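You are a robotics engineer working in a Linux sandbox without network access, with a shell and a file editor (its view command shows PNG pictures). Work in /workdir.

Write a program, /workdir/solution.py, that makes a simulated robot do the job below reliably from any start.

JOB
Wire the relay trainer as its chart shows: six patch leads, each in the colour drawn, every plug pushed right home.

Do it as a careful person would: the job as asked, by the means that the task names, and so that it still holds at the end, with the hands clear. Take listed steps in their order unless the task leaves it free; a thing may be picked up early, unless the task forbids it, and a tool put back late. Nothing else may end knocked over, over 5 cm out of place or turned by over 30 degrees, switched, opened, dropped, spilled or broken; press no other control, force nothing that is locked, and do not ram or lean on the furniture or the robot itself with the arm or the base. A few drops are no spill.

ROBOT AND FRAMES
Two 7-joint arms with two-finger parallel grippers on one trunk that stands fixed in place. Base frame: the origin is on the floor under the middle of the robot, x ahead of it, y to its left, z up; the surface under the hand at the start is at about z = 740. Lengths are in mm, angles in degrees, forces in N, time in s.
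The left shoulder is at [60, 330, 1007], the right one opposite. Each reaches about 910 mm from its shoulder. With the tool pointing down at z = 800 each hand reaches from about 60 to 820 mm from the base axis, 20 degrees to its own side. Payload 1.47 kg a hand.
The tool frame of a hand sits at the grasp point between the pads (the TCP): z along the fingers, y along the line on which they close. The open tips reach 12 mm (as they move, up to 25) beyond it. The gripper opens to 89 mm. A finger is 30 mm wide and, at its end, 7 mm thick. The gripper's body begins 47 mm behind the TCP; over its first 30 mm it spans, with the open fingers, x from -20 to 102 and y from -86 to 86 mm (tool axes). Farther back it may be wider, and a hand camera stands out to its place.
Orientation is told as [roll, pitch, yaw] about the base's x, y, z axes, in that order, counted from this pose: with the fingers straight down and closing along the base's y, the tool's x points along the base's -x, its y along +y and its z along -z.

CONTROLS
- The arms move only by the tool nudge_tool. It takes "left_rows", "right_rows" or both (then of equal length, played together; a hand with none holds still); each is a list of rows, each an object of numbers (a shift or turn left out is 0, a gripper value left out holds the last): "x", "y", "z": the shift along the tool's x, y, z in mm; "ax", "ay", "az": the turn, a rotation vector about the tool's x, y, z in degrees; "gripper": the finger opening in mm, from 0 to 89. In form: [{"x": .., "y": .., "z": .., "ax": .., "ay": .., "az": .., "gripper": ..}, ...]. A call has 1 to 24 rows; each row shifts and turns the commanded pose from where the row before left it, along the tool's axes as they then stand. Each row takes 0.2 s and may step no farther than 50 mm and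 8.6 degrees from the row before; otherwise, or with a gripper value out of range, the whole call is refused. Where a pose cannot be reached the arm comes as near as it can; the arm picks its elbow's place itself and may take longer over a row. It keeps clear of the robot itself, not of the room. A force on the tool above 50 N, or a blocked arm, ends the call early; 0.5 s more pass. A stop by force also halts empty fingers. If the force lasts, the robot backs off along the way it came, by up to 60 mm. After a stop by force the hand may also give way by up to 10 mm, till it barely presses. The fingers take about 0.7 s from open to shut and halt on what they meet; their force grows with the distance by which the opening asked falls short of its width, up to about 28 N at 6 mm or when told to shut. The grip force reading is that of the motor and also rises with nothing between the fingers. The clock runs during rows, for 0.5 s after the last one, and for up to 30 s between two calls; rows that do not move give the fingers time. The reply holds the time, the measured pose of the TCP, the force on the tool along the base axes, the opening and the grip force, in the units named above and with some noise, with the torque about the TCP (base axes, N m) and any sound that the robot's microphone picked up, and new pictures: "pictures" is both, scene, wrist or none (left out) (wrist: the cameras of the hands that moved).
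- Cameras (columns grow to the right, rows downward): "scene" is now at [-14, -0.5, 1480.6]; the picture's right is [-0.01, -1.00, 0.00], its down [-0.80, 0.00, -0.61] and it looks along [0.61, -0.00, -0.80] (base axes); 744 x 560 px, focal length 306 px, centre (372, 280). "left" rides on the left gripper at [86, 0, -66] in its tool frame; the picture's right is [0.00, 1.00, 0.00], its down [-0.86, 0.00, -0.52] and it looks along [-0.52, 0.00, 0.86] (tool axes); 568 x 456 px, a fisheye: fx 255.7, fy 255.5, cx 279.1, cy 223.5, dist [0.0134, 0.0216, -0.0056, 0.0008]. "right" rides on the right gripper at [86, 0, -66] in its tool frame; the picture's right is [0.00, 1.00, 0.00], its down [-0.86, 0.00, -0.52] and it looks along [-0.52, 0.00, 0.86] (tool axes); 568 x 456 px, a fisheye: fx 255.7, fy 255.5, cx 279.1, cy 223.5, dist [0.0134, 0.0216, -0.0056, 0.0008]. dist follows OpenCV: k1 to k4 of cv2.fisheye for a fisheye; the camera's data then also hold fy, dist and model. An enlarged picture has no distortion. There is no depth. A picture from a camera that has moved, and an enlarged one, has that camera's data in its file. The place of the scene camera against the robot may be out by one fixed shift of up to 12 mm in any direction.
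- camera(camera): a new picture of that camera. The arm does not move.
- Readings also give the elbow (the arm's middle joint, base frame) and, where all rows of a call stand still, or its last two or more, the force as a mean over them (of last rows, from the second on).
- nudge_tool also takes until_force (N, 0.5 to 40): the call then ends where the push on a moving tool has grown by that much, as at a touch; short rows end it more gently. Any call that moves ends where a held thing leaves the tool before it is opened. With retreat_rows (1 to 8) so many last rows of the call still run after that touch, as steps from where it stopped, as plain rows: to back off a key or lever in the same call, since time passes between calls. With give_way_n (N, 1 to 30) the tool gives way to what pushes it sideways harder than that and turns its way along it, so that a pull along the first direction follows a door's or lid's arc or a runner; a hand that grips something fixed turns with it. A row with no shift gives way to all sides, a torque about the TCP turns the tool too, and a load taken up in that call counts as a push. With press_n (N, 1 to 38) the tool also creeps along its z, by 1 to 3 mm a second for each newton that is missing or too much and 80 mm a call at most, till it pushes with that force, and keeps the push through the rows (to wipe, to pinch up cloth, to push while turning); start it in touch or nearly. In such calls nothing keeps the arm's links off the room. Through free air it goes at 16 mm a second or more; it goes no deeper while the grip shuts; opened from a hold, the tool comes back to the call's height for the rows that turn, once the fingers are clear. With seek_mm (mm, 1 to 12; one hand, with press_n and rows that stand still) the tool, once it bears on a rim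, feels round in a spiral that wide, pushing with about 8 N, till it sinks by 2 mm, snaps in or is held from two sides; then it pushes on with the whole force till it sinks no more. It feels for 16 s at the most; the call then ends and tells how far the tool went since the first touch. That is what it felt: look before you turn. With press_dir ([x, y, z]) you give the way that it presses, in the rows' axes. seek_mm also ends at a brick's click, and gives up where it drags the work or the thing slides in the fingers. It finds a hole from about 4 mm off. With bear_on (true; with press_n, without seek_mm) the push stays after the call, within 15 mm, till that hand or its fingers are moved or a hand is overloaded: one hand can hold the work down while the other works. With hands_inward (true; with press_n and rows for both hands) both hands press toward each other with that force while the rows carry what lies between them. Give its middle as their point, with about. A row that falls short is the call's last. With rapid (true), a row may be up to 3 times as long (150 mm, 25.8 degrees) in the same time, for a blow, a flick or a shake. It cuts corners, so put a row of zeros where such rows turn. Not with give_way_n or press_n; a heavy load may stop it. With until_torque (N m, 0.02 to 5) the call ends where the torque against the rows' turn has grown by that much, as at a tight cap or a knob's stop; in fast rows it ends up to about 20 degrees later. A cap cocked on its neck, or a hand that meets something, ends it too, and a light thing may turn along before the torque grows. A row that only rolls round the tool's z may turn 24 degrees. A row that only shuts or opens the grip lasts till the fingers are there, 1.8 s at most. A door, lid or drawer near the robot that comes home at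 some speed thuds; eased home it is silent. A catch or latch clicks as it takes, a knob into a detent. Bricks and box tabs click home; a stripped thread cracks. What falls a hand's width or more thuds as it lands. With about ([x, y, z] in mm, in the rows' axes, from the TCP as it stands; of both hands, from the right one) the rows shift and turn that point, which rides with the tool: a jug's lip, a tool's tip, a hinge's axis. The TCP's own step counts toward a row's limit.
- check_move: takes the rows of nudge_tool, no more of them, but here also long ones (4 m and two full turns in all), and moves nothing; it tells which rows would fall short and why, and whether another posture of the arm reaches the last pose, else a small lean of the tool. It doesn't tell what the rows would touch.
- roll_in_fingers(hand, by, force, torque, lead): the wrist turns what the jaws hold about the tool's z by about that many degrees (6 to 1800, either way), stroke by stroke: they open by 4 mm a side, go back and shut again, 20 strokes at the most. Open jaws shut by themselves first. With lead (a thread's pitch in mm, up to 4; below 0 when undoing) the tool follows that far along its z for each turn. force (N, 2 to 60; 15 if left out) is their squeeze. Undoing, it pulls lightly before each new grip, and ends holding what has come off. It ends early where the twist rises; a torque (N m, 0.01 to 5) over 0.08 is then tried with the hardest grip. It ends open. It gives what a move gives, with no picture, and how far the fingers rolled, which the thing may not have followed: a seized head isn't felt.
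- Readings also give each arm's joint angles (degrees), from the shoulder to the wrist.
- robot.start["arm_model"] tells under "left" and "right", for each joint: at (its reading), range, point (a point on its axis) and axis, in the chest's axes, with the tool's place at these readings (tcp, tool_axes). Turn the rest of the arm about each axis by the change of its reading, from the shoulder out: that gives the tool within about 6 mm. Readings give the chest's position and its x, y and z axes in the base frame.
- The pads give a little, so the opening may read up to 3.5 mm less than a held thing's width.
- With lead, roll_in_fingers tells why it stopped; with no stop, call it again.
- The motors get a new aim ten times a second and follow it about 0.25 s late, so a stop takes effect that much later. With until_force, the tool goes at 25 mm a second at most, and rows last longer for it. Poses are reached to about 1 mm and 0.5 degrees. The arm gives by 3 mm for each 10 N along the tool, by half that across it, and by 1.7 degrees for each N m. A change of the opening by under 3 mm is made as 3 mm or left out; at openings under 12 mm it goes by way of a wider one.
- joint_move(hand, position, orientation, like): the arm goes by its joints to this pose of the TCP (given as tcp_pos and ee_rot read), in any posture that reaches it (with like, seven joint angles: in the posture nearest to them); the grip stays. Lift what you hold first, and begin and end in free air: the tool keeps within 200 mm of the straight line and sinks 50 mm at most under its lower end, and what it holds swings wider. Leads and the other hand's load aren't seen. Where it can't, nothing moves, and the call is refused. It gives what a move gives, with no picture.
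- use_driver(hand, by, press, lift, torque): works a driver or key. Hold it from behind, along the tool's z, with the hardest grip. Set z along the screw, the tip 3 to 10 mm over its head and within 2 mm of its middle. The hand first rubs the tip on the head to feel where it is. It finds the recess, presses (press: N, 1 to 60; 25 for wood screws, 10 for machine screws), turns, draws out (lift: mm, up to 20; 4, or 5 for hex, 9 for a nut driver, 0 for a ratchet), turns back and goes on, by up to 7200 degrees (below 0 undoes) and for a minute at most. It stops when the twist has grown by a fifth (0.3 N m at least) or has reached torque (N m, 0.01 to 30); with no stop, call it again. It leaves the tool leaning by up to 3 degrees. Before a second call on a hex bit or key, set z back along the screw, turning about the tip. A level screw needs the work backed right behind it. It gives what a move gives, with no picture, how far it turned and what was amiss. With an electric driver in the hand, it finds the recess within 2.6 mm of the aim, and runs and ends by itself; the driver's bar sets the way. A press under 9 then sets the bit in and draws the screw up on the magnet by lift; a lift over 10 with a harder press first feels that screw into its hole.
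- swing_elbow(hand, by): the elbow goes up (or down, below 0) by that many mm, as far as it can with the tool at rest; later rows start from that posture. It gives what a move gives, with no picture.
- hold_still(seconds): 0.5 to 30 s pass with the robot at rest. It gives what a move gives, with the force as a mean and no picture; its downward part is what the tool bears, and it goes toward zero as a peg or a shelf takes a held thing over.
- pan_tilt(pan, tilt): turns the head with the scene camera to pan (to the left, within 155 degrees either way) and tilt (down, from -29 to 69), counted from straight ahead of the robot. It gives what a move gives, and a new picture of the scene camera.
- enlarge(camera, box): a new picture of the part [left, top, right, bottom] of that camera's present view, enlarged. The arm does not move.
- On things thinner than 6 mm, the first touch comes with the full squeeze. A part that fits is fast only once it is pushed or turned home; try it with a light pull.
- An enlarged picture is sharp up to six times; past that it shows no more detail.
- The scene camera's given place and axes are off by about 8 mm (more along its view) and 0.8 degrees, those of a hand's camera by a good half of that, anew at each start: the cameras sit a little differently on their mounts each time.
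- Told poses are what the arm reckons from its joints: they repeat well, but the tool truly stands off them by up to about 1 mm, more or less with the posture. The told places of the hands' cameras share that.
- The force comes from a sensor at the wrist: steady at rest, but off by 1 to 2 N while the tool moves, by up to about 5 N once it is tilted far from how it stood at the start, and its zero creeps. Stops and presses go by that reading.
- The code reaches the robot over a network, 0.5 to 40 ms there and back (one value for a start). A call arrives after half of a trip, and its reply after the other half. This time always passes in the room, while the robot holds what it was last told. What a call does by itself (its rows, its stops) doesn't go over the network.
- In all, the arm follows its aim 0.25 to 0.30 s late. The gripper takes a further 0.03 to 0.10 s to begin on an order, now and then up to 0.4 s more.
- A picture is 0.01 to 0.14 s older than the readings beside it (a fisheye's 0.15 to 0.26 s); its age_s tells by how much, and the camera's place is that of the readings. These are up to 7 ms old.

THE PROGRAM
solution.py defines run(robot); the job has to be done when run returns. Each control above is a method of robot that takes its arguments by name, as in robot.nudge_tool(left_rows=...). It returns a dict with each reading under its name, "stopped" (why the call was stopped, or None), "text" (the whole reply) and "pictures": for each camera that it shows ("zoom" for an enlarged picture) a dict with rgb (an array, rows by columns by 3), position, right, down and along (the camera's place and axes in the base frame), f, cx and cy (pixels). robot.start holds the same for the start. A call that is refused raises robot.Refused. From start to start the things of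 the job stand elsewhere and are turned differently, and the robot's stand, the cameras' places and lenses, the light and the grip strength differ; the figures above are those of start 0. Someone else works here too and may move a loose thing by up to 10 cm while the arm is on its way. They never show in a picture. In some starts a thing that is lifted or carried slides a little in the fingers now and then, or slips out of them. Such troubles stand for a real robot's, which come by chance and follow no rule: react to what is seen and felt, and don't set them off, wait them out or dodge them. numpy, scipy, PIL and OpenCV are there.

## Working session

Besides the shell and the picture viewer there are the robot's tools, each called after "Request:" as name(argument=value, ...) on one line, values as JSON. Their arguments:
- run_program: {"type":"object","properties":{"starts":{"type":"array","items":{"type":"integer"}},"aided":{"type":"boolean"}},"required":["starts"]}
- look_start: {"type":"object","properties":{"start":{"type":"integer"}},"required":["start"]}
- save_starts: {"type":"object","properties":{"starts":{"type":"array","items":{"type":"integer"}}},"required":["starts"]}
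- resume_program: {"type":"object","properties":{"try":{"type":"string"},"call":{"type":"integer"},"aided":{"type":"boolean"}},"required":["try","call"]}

Start 0 reads:
time_s: 0.0
left_tcp_pos: [374.8, 271.5, 1065.7]
left_ee_rot: [0.0, 0.0, 0.0]
left_force: [0.0, 0.0, 0.0]
left_torque: [0.0, 0.0, 0.0]
left_gripper_width: 88.9
left_grip_force: 0.1
left_joint angles: [65.3, -42.8, -37.5, 127.9, -24.4, 88.6, -143.4]
left_elbow: [19.0, 496.0, 1250.2]
right_tcp_pos: [447.0, -117.1, 1031.9]
right_ee_rot: [0.0, 0.0, 0.1]
right_force: [0.0, 0.0, 0.0]
right_torque: [0.0, 0.0, 0.0]
right_gripper_width: 88.9
right_grip_force: 0.0
right_joint angles: [41.1, -7.3, -11.5, 114.1, -1.5, 73.1, -150.0]
right_elbow: [77.0, -328.9, 1303.9]
chest position: [0.0, -0.1, 1006.8]
chest axes: [[1.0, -0.0002, 0.0], [0.0002, 1.0, 0.0], [0.0, 0.0, 1.0]]
head pan, tilt: [-0.3, 52.7]
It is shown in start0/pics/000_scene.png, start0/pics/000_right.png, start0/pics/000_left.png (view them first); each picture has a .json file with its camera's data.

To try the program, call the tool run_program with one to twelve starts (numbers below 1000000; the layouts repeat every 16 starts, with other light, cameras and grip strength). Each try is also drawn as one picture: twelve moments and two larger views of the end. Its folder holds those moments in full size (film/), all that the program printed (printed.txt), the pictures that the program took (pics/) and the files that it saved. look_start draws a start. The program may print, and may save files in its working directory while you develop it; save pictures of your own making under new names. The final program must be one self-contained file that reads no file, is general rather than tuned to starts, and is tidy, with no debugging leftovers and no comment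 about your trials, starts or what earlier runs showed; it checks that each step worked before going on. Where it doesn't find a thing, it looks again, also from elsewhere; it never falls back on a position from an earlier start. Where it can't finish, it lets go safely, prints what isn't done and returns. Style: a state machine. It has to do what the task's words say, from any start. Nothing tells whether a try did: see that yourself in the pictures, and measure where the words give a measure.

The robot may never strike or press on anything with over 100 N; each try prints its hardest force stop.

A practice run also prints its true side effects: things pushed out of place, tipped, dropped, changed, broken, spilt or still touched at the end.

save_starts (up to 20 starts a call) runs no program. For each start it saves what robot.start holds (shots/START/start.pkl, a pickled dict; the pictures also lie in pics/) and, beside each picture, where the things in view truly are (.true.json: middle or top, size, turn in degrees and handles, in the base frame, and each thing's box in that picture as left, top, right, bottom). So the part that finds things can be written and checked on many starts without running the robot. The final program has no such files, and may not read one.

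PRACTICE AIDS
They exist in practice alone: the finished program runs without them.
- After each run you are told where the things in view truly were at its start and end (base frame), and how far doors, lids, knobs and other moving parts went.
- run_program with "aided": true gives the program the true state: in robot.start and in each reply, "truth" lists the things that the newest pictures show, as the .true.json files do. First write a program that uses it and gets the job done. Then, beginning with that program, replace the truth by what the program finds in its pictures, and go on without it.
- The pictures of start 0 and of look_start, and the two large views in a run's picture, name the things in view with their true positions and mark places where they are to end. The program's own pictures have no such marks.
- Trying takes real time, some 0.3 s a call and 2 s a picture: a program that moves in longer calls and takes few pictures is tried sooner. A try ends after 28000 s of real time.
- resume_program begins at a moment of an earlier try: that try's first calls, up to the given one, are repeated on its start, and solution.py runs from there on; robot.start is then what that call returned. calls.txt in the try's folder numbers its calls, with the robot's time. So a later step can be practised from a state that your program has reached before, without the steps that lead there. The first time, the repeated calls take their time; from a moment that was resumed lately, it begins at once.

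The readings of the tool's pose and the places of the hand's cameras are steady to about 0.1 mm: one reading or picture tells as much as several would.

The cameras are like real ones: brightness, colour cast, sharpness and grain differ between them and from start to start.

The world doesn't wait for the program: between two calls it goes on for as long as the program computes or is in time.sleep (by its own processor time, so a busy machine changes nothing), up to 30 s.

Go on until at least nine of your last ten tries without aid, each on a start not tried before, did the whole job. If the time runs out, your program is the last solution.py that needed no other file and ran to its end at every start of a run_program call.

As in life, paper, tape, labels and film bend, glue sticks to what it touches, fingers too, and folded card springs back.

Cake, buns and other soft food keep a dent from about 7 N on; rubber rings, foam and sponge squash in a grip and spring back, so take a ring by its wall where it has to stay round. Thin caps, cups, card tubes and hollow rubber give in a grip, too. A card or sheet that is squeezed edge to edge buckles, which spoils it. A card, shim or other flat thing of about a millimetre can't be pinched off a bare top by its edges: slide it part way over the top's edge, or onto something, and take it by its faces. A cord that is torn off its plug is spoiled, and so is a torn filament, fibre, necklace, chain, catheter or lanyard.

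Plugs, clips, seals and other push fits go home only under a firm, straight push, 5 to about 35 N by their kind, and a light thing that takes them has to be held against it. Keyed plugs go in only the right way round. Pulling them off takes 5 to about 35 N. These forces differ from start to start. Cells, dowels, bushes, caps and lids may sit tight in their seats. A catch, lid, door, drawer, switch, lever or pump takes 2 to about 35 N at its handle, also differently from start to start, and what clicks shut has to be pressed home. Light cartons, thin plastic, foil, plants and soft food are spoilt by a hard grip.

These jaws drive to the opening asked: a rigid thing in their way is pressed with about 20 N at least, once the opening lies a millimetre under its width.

```bash
cd /workdir; ls -laR . | head -50; cat start0/pics/*.json; nproc; python3 -V; pip list 2>/dev/null
```

```text
.:
total 16
drwxr-xr-x  4 agent agent 4096 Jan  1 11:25 .
drwxr-xr-x 22 root  root  4096 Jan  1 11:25 ..
drwxr-xr-x  2 agent agent 4096 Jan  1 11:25 pics
drwxr-xr-x  3 agent agent 4096 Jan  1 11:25 start0

./pics:
total 8
drwxr-xr-x 2 agent agent 4096 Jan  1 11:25 .
drwxr-xr-x 4 agent agent 4096 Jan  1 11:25 ..

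./start0:
total 12
drwxr-xr-x 3 agent agent 4096 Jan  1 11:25 .
drwxr-xr-x 4 agent agent 4096 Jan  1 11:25 ..
drwxr-xr-x 2 agent agent 4096 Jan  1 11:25 pics

./start0/pics:
total 1280
drwxr-xr-x 2 agent agent   4096 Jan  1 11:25 .
drwxr-xr-x 3 agent agent   4096 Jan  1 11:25 ..
-rw-r--r-- 1 agent agent    271 Jan  1  1970 000_left.json
-rw-r--r-- 1 agent agent 366032 Jan  1  1970 000_left.png
-rw-r--r-- 1 agent agent    269 Jan  1  1970 000_right.json
-rw-r--r-- 1 agent agent 337570 Jan  1  1970 000_right.png
-rw-r--r-- 1 agent agent    190 Jan  1  1970 000_scene.json
-rw-r--r-- 1 agent agent 578896 Jan  1  1970 000_scene.png
{"position": [287.9, 272.1, 1132.1], "right": [0.0004, 1.0, -0.0006], "down": [0.8566, -0.0001, 0.5159], "along": [0.5159, -0.0007, -0.8566], "f": 255.7, "cx": 279.1, "cy": 223.5, "fy": 255.5, "dist": [0.0134, 0.0216, -0.0056, 0.0008], "model": "fisheye", "age_s": 0.209}{"position": [360.4, -117.0, 1097.6], "right": [-0.001, 1.0, 0.0001], "down": [0.8565, 0.0009, 0.5161], "along": [0.5161, 0.0006, -0.8565], "f": 255.7, "cx": 279.1, "cy": 223.5, "fy": 255.5, "dist": [0.0134, 0.0216, -0.0056, 0.0008], "model": "fisheye", "age_s": 0.189}{"position": [-14.0, -0.5, 1480.6], "right": [-0.005, -1.0, 0.0], "down": [-0.7959, 0.004, -0.6054], "along": [0.6054, -0.003, -0.7959], "f": 306.0, "cx": 372.0, "cy": 280.0, "age_s": 0.016}2
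Python 3.13.15
```

View /workdir/start0/pics/000_scene.png

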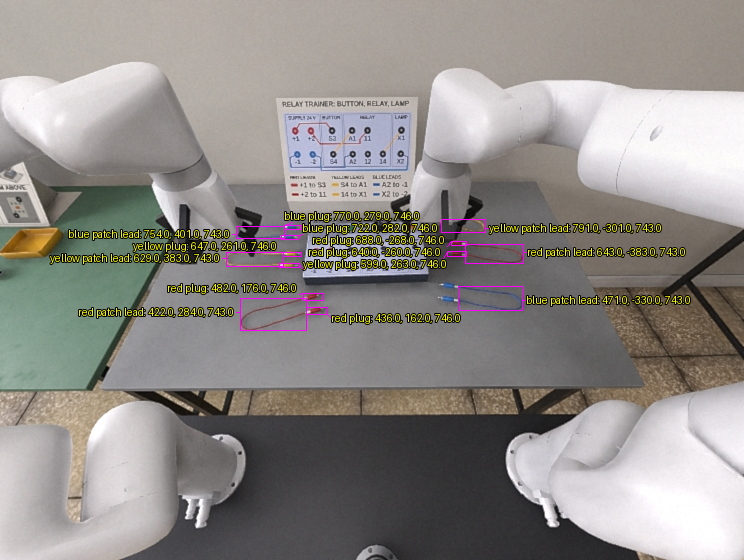

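View /workdir/start0/pics/000_right.png

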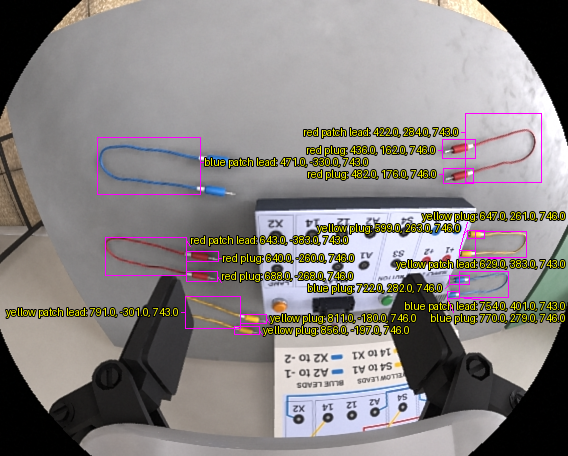

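View /workdir/start0/pics/000_left.png

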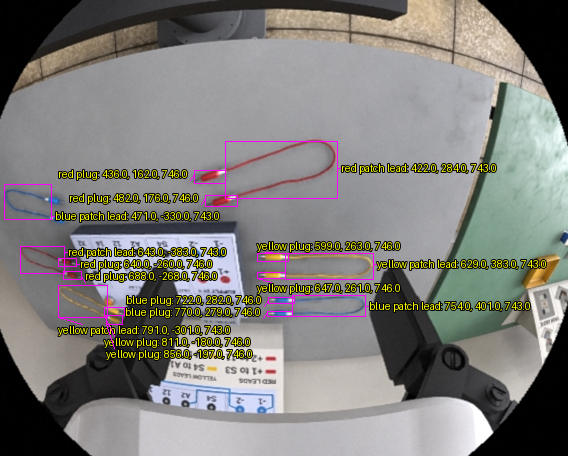

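Request:
save_starts(starts=[0,1,2,3,4,5,6,7,8,9,10,11,12,13,14,15])

```text
shots/0: start.pkl, pics/000_scene.true.json, pics/000_right.true.json, pics/000_left.true.json
shots/1: start.pkl, pics/000_scene.true.json, pics/000_right.true.json, pics/000_left.true.json
shots/2: start.pkl, pics/000_scene.true.json, pics/000_right.true.json, pics/000_left.true.json
shots/3: start.pkl, pics/000_scene.true.json, pics/000_right.true.json, pics/000_left.true.json
shots/4: start.pkl, pics/000_scene.true.json, pics/000_right.true.json, pics/000_left.true.json
shots/5: start.pkl, pics/000_scene.true.json, pics/000_right.true.json, pics/000_left.true.json
shots/6: start.pkl, pics/000_scene.true.json, pics/000_right.true.json, pics/000_left.true.json
shots/7: start.pkl, pics/000_scene.true.json, pics/000_right.true.json, pics/000_left.true.json
shots/8: start.pkl, pics/000_scene.true.json, pics/000_right.true.json, pics/000_left.true.json
shots/9: start.pkl, pics/000_scene.true.json, pics/000_right.true.json, pics/000_left.true.json
shots/10: start.pkl, pics/000_scene.true.json, pics/000_right.true.json, pics/000_left.true.json
shots/11: start.pkl, pics/000_scene.true.json, pics/000_right.true.json, pics/000_left.true.json
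shots/12: start.pkl, pics/000_scene.true.json, pics/000_right.true.json, pics/000_left.true.json
shots/13: start.pkl, pics/000_scene.true.json, pics/000_right.true.json, pics/000_left.true.json
shots/14: start.pkl, pics/000_scene.true.json, pics/000_right.true.json, pics/000_left.true.json
shots/15: start.pkl, pics/000_scene.true.json, pics/000_right.true.json, pics/000_left.true.json
```

```bash
cd /workdir; ls shots/0 shots/0/pics; cat shots/0/pics/000_scene.true.json; python3 -c "
import pickle
d=pickle.load(open('shots/0/start.pkl','rb'))
for k,v in d.items():
    if k=='pictures':
        for c,p in v.items(): print(c,{a:(b if a!='rgb' else b.shape) for a,b in p.items()})
    else: print(k,v)
import cv2,scipy,numpy,PIL;print(cv2.__version__,scipy.__version__,numpy.__version__,PIL.__version__)
"; fc-list | head; free -g
```

```text
shots/0:
pics
start.pkl

shots/0/pics:
000_left.json
000_left.png
000_left.true.json
000_right.json
000_right.png
000_right.true.json
000_scene.json
000_scene.png
000_scene.true.json
{"time_s": 0.0, "things": [{"name": "red patch lead", "centre": [422.0, 284.0, 743.0], "corners": [[473.0, 202.0, 746.0], [416.0, 361.0, 742.0], [382.0, 347.0, 742.0], [427.0, 188.0, 746.0]], "top_z": 747.0, "box": [240, 298, 306, 330]}, {"name": "red plug", "centre": [436.0, 162.0, 746.0], "size": [13.0, 13.0, 59.0], "yaw": 57.0, "tilt": 90, "foot_top_z": [740.0, 753.0], "box": [306, 307, 327, 314]}, {"name": "red plug", "centre": [482.0, 176.0, 746.0], "size": [13.0, 13.0, 59.0], "yaw": 52.0, "tilt": 90, "foot_top_z": [740.0, 753.0], "box": [303, 293, 323, 300]}, {"name": "red patch lead", "centre": [643.0, -383.0, 743.0], "corners": [[683.0, -295.0, 746.0], [636.0, -287.0, 746.0], [615.0, -458.0, 742.0], [643.0, -463.0, 742.0]], "top_z": 747.0, "box": [465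, 244, 523, 263]}, {"name": "red plug", "centre": [640.0, -260.0, 746.0], "size": [13.0, 13.0, 59.0], "yaw": 134.0, "tilt": 90, "foot_top_z": [740.0, 753.0], "box": [447, 251, 466, 256]}, {"name": "red plug", "centre": [688.0, -268.0, 746.0], "size": [13.0, 13.0, 59.0], "yaw": 12.0, "tilt": 90, "foot_top_z": [740.0, 753.0], "box": [451, 241, 466, 245]}, {"name": "yellow patch lead", "centre": [629.0, 383.0, 743.0], "corners": [[648.0, 462.0, 742.0], [614.0, 460.0, 742.0], [600.0, 291.0, 746.0], [648.0, 289.0, 746.0]], "top_z": 747.0, "box": [226, 252, 283, 266]}, {"name": "yellow plug", "centre": [599.0, 263.0, 746.0], "size": [13.0, 13.0, 59.0], "yaw": 140.0, "tilt": 90, "foot_top_z": [740.0, 753.0], "box": [279, 263, 299, 267]}, {"name": "yellow plug", "centre": [647.0, 261.0, 746.0], "size": [13.0, 13.0, 59.0], "yaw": 96.0, "tilt": 90, "foot_top_z": [740.0, 753.0], "box": [283, 252, 301, 256]}, {"name": "yellow patch lead", "centre": [791.0, -301.0, 743.0], "corners": [[846.0, -222.0, 746.0], [801.0, -206.0, 746.0], [750.0, -365.0, 742.0], [783.0, -375.0, 742.0]], "top_z": 747.0, "box": [441, 219, 485, 232]}, {"name": "yellow plug", "centre": [811.0, -180.0, 746.0], "size": [13.0, 13.0, 59.0], "yaw": 144.0, "tilt": 90, "foot_top_z": [740.0, 753.0]}, {"name": "yellow plug", "centre": [856.0, -197.0, 746.0], "size": [13.0, 13.0, 59.0], "yaw": 7.0, "tilt": 90, "foot_top_z": [740.0, 753.0]}, {"name": "blue patch lead", "centre": [754.0, 401.0, 743.0], "corners": [[774.0, 475.0, 742.0], [736.0, 470.0, 742.0], [724.0, 309.0, 746.0], [772.0, 306.0, 746.0]], "top_z": 747.0, "box": [236, 226, 284, 238]}, {"name": "blue plug", "centre": [722.0, 282.0, 746.0], "size": [13.0, 13.0, 59.0], "yaw": 25.0, "tilt": 90, "foot_top_z": [740.0, 753.0], "box": [281, 235, 298, 239]}, {"name":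 "blue plug", "centre": [770.0, 279.0, 746.0], "size": [13.0, 13.0, 59.0], "yaw": 111.0, "tilt": 90, "foot_top_z": [740.0, 753.0], "box": [284, 225, 301, 229]}, {"name": "blue patch lead", "centre": [471.0, -330.0, 743.0], "corners": [[512.0, -243.0, 746.0], [465.0, -234.0, 746.0], [441.0, -406.0, 742.0], [474.0, -408.0, 742.0]], "top_z": 747.0, "box": [458, 286, 522, 310]}]}stopped None
text time_s: 0.0
left_tcp_pos: [374.8, 271.5, 1065.7]
left_ee_rot: [0.0, 0.0, 0.0]
left_force: [0.0, 0.0, 0.0]
left_torque: [0.0, 0.0, 0.0]
left_gripper_width: 88.9
left_grip_force: 0.1
left_joint angles: [65.3, -42.8, -37.5, 127.9, -24.4, 88.6, -143.4]
left_elbow: [19.0, 496.0, 1250.2]
right_tcp_pos: [447.0, -117.1, 1031.9]
right_ee_rot: [0.0, 0.0, 0.1]
right_force: [0.0, 0.0, 0.0]
right_torque: [0.0, 0.0, 0.0]
right_gripper_width: 88.9
right_grip_force: 0.0
right_joint angles: [41.1, -7.3, -11.5, 114.1, -1.5, 73.1, -150.0]
right_elbow: [77.0, -328.9, 1303.9]
chest position: [0.0, -0.1, 1006.8]
chest axes: [[1.0, -0.0002, 0.0], [0.0002, 1.0, 0.0], [0.0, 0.0, 1.0]]
head pan, tilt: [-0.3, 52.7]
time_s 0.0
left_tcp_pos [374.8, 271.5, 1065.7]
left_ee_rot [0.0, 0.0, 0.0]
left_force [0.0, 0.0, 0.0]
left_torque [0.0, 0.0, 0.0]
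left_gripper_width 88.9
left_grip_force 0.1
left_joint angles [65.3, -42.8, -37.5, 127.9, -24.4, 88.6, -143.4]
left_elbow [19.0, 496.0, 1250.2]
right_tcp_pos [447.0, -117.1, 1031.9]
right_ee_rot [0.0, 0.0, 0.1]
right_force [0.0, 0.0, 0.0]
right_torque [0.0, 0.0, 0.0]
right_gripper_width 88.9
right_grip_force 0.0
right_joint angles [41.1, -7.3, -11.5, 114.1, -1.5, 73.1, -150.0]
right_elbow [77.0, -328.9, 1303.9]
chest position [0.0, -0.1, 1006.8]
chest axes [[1.0, -0.0002, 0.0], [0.0002, 1.0, 0.0], [0.0, 0.0, 1.0]]
head pan, tilt [-0.3, 52.7]
scene {'position': array([-1.4000e+01, -5.0000e-01,  1.4806e+03]), 'right': array([-0.005, -1.   ,  0.   ]), 'down': array([-0.7959,  0.004 , -0.6054]), 'along': array([ 0.6054, -0.003 , -0.7959]), 'f': 306.0, 'cx': 372.0, 'cy': 280.0, 'age_s': 0.016, 'rgb': (560, 744, 3)}
right {'position': array([ 360.4, -117. , 1097.6]), 'right': array([-1.e-03,  1.e+00,  1.e-04]), 'down': array([0.8565, 0.0009, 0.5161]), 'along': array([ 5.161e-01,  6.000e-04, -8.565e-01]), 'f': 255.7, 'cx': 279.1, 'cy': 223.5, 'fy': 255.5, 'dist': array([ 0.0134,  0.0216, -0.0056,  0.0008]), 'model': 'fisheye', 'age_s': 0.189, 'rgb': (456, 568, 3)}
left {'position': array([ 287.9,  272.1, 1132.1]), 'right': array([ 4.e-04,  1.e+00, -6.e-04]), 'down': array([ 8.566e-01, -1.000e-04,  5.159e-01]), 'along': array([ 5.159e-01, -7.000e-04, -8.566e-01]), 'f': 255.7, 'cx': 279.1, 'cy': 223.5, 'fy': 255.5, 'dist': array([ 0.0134,  0.0216, -0.0056,  0.0008]), 'model': 'fisheye', 'age_s': 0.209, 'rgb': (456, 568, 3)}
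arm_model {'left': {'at': [65.33, -42.81, -37.46, 127.86, -24.41, 88.62, -143.39], 'range': [[-175.0, 175.0], [-116.0, 118.0], [-175.0, 175.0], [-3.0, 181.0], [-175.0, 175.0], [-95.0, 178.0], [-175.0, 175.0]], 'point': [[60.0, 330.0, 0.0], [60.0, 330.0, 0.0], [-23.1, 510.9, 214.9], [18.7, 496.5, 243.3], [314.0, 317.0, 305.5], [314.0, 317.0, 305.5], [374.9, 271.6, 208.5]], 'axis': [[0.0, 0.0, -1.0], [0.9087, 0.4175, 0.0], [0.2837, -0.6175, -0.7336], [0.535, 0.7368, -0.4133], [-0.8024, 0.5963, 0.0243], [0.5965, 0.8026, -0.0002], [0.0003, 0.0, 1.0]], 'slides': [False, False, False, False, False, False, False], 'tcp': [374.9, 271.6, 58.7], 'tool_axes': [[-1.0, 0.0, 0.0003], [0.0, 1.0, 0.0], [-0.0003, 0.0, -1.0]]}, 'right': {'at': [41.07, -7.3, -11.55, 114.1, -1.48, 73.07, -150.03], 'range': [[-175.0, 175.0], [-116.0, 118.0], [-175.0, 175.0], [-3.0, 181.0], [-175.0, 175.0], [-95.0, 178.0], [-175.0, 175.0]], 'point': [[60.0, -330.0, 0.0], [60.0, -330.0, 0.0], [31.9, -354.5, 290.6], [77.3, -328.9, 297.2], [381.4, -155.3, 271.5], [381.4, -155.3, 271.5], [447.2, -117.1, 174.5]], 'axis': [[0.0, 0.0, 1.0], [-0.657, 0.7539, 0.0], [-0.0958, -0.0835, 0.9919], [-0.494, 0.8691, 0.0255], [0.828, 0.4791, -0.2913], [-0.5007, 0.8656, 0.0007], [-0.0004, 0.0006, -1.0]], 'slides': [False, False, False, False, False, False, False], 'tcp': [447.1, -117.1, 24.7], 'tool_axes': [[-1.0, -0.0013, 0.0004], [-0.0013, 1.0, 0.0006], [-0.0004, 0.0006, -1.0]]}}
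4.12.0 1.16.1 2.3.5 12.3.0
               total        used        free      shared  buff/cache   available
Mem:               3           0           3           0           0           3
Swap:              0           0           0bash: fc-list: command not found
```

View /workdir/shots/0/pics/000_scene.png

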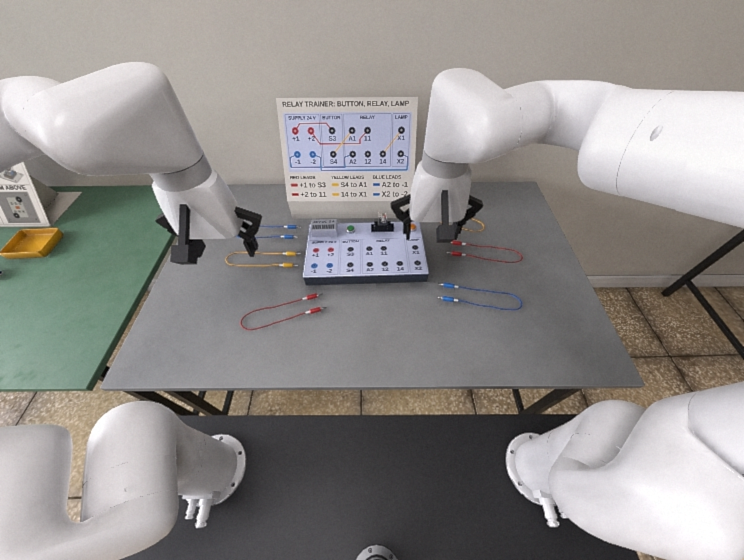

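```bash
cd /workdir; mkdir -p v; python3 -c "
import cv2,numpy as np
for g in range(4):
    ims=[]
    for s in range(4*g,4*g+4):
        im=cv2.imread(f'shots/{s}/pics/000_scene.png')[70:400,150:600]
        im=cv2.resize(im,None,fx=2,fy=2,interpolation=cv2.INTER_CUBIC)
        cv2.putText(im,str(s),(10,30),0,1,(0,0,255),2)
        ims.append(im)
    cv2.imwrite(f'v/g{g}.png',np.vstack([np.hstack(ims[:2]),np.hstack(ims[2:])]))
import json
for s in range(16):
    names={}
    for c in ['scene','left','right']:
        for t in json.load(open(f'shots/{s}/pics/000_{c}.true.json'))['things']:
            names[(t['name'],tuple(t['centre']))]=t
    print(s,[(k[0],k[1]) for k in names if 'lead' not in k[0]])
"
```

```text
0 [('red plug', (436.0, 162.0, 746.0)), ('red plug', (482.0, 176.0, 746.0)), ('red plug', (640.0, -260.0, 746.0)), ('red plug', (688.0, -268.0, 746.0)), ('yellow plug', (599.0, 263.0, 746.0)), ('yellow plug', (647.0, 261.0, 746.0)), ('yellow plug', (811.0, -180.0, 746.0)), ('yellow plug', (856.0, -197.0, 746.0)), ('blue plug', (722.0, 282.0, 746.0)), ('blue plug', (770.0, 279.0, 746.0))]
1 [('red plug', (528.0, 165.0, 746.0)), ('red plug', (574.0, 179.0, 746.0)), ('red plug', (614.0, -321.0, 746.0)), ('red plug', (662.0, -320.0, 746.0)), ('yellow plug', (622.0, 174.0, 746.0)), ('yellow plug', (668.0, 160.0, 746.0)), ('yellow plug', (717.0, -356.0, 746.0)), ('yellow plug', (761.0, -336.0, 746.0)), ('blue plug', (726.0, 179.0, 746.0)), ('blue plug', (769.0, 158.0, 746.0))]
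2 [('red plug', (450.0, 97.0, 746.0)), ('red plug', (498.0, 105.0, 746.0)), ('red plug', (630.0, -321.0, 746.0)), ('red plug', (678.0, -328.0, 746.0)), ('yellow plug', (612.0, 185.0, 746.0)), ('yellow plug', (661.0, 181.0, 746.0)), ('yellow plug', (718.0, -339.0, 746.0)), ('yellow plug', (764.0, -352.0, 746.0)), ('blue plug', (707.0, 200.0, 746.0)), ('blue plug', (756.0, 203.0, 746.0))]
3 [('red plug', (410.0, 123.0, 746.0)), ('red plug', (458.0, 119.0, 746.0)), ('red plug', (623.0, -259.0, 746.0)), ('red plug', (669.0, -247.0, 746.0)), ('yellow plug', (643.0, 269.0, 746.0)), ('yellow plug', (690.0, 262.0, 746.0)), ('yellow plug', (735.0, -253.0, 747.0)), ('yellow plug', (776.0, -231.0, 747.0)), ('blue plug', (771.0, 281.0, 746.0)), ('blue plug', (819.0, 284.0, 746.0))]
4 [('red plug', (479.0, 160.0, 746.0)), ('red plug', (516.0, 190.0, 746.0)), ('red plug', (626.0, -343.0, 746.0)), ('red plug', (674.0, -343.0, 746.0)), ('yellow plug', (644.0, 158.0, 746.0)), ('yellow plug', (687.0, 176.0, 746.0)), ('yellow plug', (716.0, -339.0, 746.0)), ('yellow plug', (764.0, -337.0, 746.0)), ('blue plug', (733.0, 190.0, 746.0)), ('blue plug', (776.0, 207.0, 746.0))]
5 [('red plug', (578.0, 117.0, 746.0)), ('red plug', (624.0, 130.0, 746.0)), ('red plug', (678.0, -417.0, 746.0)), ('red plug', (723.0, -400.0, 746.0)), ('yellow plug', (665.0, 138.0, 746.0)), ('yellow plug', (713.0, 142.0, 746.0)), ('yellow plug', (827.0, -402.0, 746.0)), ('yellow plug', (867.0, -428.0, 746.0)), ('blue plug', (773.0, 120.0, 746.0)), ('blue plug', (820.0, 116.0, 746.0))]
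6 [('red plug', (517.0, 132.0, 746.0)), ('red plug', (564.0, 141.0, 746.0)), ('red plug', (642.0, -419.0, 746.0)), ('red plug', (689.0, -430.0, 746.0)), ('yellow plug', (606.0, 150.0, 746.0)), ('yellow plug', (654.0, 157.0, 746.0)), ('yellow plug', (731.0, -405.0, 746.0)), ('yellow plug', (778.0, -402.0, 746.0)), ('blue plug', (737.0, 115.0, 746.0)), ('blue plug', (778.0, 139.0, 746.0))]
7 [('red plug', (503.0, 286.0, 746.0)), ('red plug', (551.0, 286.0, 746.0)), ('red plug', (632.0, -275.0, 746.0)), ('red plug', (672.0, -271.0, 746.0)), ('yellow plug', (643.0, 282.0, 746.0)), ('yellow plug', (690.0, 275.0, 746.0)), ('yellow plug', (729.0, -254.0, 746.0)), ('yellow plug', (776.0, -249.0, 746.0)), ('blue plug', (785.0, 269.0, 746.0)), ('blue plug', (830.0, 287.0, 746.0))]
8 [('red plug', (516.0, 301.0, 746.0)), ('red plug', (560.0, 279.0, 747.0)), ('red plug', (626.0, -260.0, 746.0)), ('red plug', (673.0, -251.0, 746.0)), ('yellow plug', (603.0, 271.0, 746.0)), ('yellow plug', (654.0, 262.0, 746.0)), ('yellow plug', (740.0, -278.0, 746.0)), ('yellow plug', (787.0, -283.0, 746.0)), ('blue plug', (726.0, 285.0, 746.0)), ('blue plug', (774.0, 287.0, 746.0))]
9 [('red plug', (559.0, 182.0, 746.0)), ('red plug', (605.0, 195.0, 746.0)), ('red plug', (678.0, -335.0, 746.0)), ('red plug', (725.0, -320.0, 746.0)), ('yellow plug', (678.0, 208.0, 746.0)), ('yellow plug', (723.0, 192.0, 746.0)), ('yellow plug', (784.0, -320.0, 746.0)), ('yellow plug', (828.0, -301.0, 746.0)), ('blue plug', (826.0, 171.0, 746.0)), ('blue plug', (874.0, 169.0, 746.0))]
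10 [('red plug', (413.0, 141.0, 746.0)), ('red plug', (461.0, 144.0, 746.0)), ('red plug', (627.0, -290.0, 746.0)), ('red plug', (675.0, -290.0, 746.0)), ('yellow plug', (631.0, 219.0, 746.0)), ('yellow plug', (675.0, 199.0, 746.0)), ('yellow plug', (727.0, -290.0, 746.0)), ('yellow plug', (773.0, -275.0, 746.0)), ('blue plug', (766.0, 194.0, 746.0)), ('blue plug', (814.0, 188.0, 746.0))]
11 [('red plug', (560.0, 120.0, 746.0)), ('red plug', (606.0, 105.0, 746.0)), ('red plug', (697.0, -385.0, 746.0)), ('red plug', (745.0, -386.0, 746.0)), ('yellow plug', (666.0, 122.0, 746.0)), ('yellow plug', (708.0, 112.0, 746.0)), ('yellow plug', (802.0, -378.0, 746.0)), ('yellow plug', (850.0, -379.0, 746.0)), ('blue plug', (753.0, 101.0, 746.0)), ('blue plug', (802.0, 97.0, 746.0))]
12 [('red plug', (538.0, 276.0, 746.0)), ('red plug', (584.0, 290.0, 746.0)), ('red plug', (632.0, -255.0, 746.0)), ('red plug', (679.0, -266.0, 746.0)), ('yellow plug', (645.0, 264.0, 746.0)), ('yellow plug', (693.0, 271.0, 746.0)), ('yellow plug', (727.0, -261.0, 746.0)), ('yellow plug', (774.0, -264.0, 746.0)), ('blue plug', (767.0, 243.0, 746.0)), ('blue plug', (814.0, 233.0, 746.0))]
13 [('red plug', (586.0, 243.0, 746.0)), ('red plug', (634.0, 237.0, 746.0)), ('red plug', (677.0, -334.0, 746.0)), ('red plug', (722.0, -339.0, 747.0)), ('yellow plug', (694.0, 210.0, 746.0)), ('yellow plug', (740.0, 210.0, 747.0)), ('yellow plug', (771.0, -295.0, 746.0)), ('yellow plug', (819.0, -300.0, 746.0)), ('blue plug', (782.0, 227.0, 746.0)), ('blue plug', (829.0, 236.0, 746.0))]
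14 [('red plug', (516.0, 112.0, 746.0)), ('red plug', (562.0, 98.0, 746.0)), ('red plug', (637.0, -449.0, 746.0)), ('red plug', (680.0, -422.0, 747.0)), ('yellow plug', (644.0, 134.0, 746.0)), ('yellow plug', (692.0, 137.0, 746.0)), ('yellow plug', (746.0, -427.0, 746.0)), ('yellow plug', (790.0, -444.0, 746.0)), ('blue plug', (726.0, 122.0, 746.0)), ('blue plug', (773.0, 119.0, 746.0))]
15 [('red plug', (521.0, 240.0, 746.0)), ('red plug', (566.0, 257.0, 746.0)), ('red plug', (626.0, -292.0, 746.0)), ('red plug', (674.0, -297.0, 746.0)), ('yellow plug', (643.0, 241.0, 746.0)), ('yellow plug', (691.0, 234.0, 746.0)), ('yellow plug', (716.0, -285.0, 746.0)), ('yellow plug', (764.0, -286.0, 746.0)), ('blue plug', (759.0, 211.0, 746.0)), ('blue plug', (807.0, 213.0, 746.0))]
```

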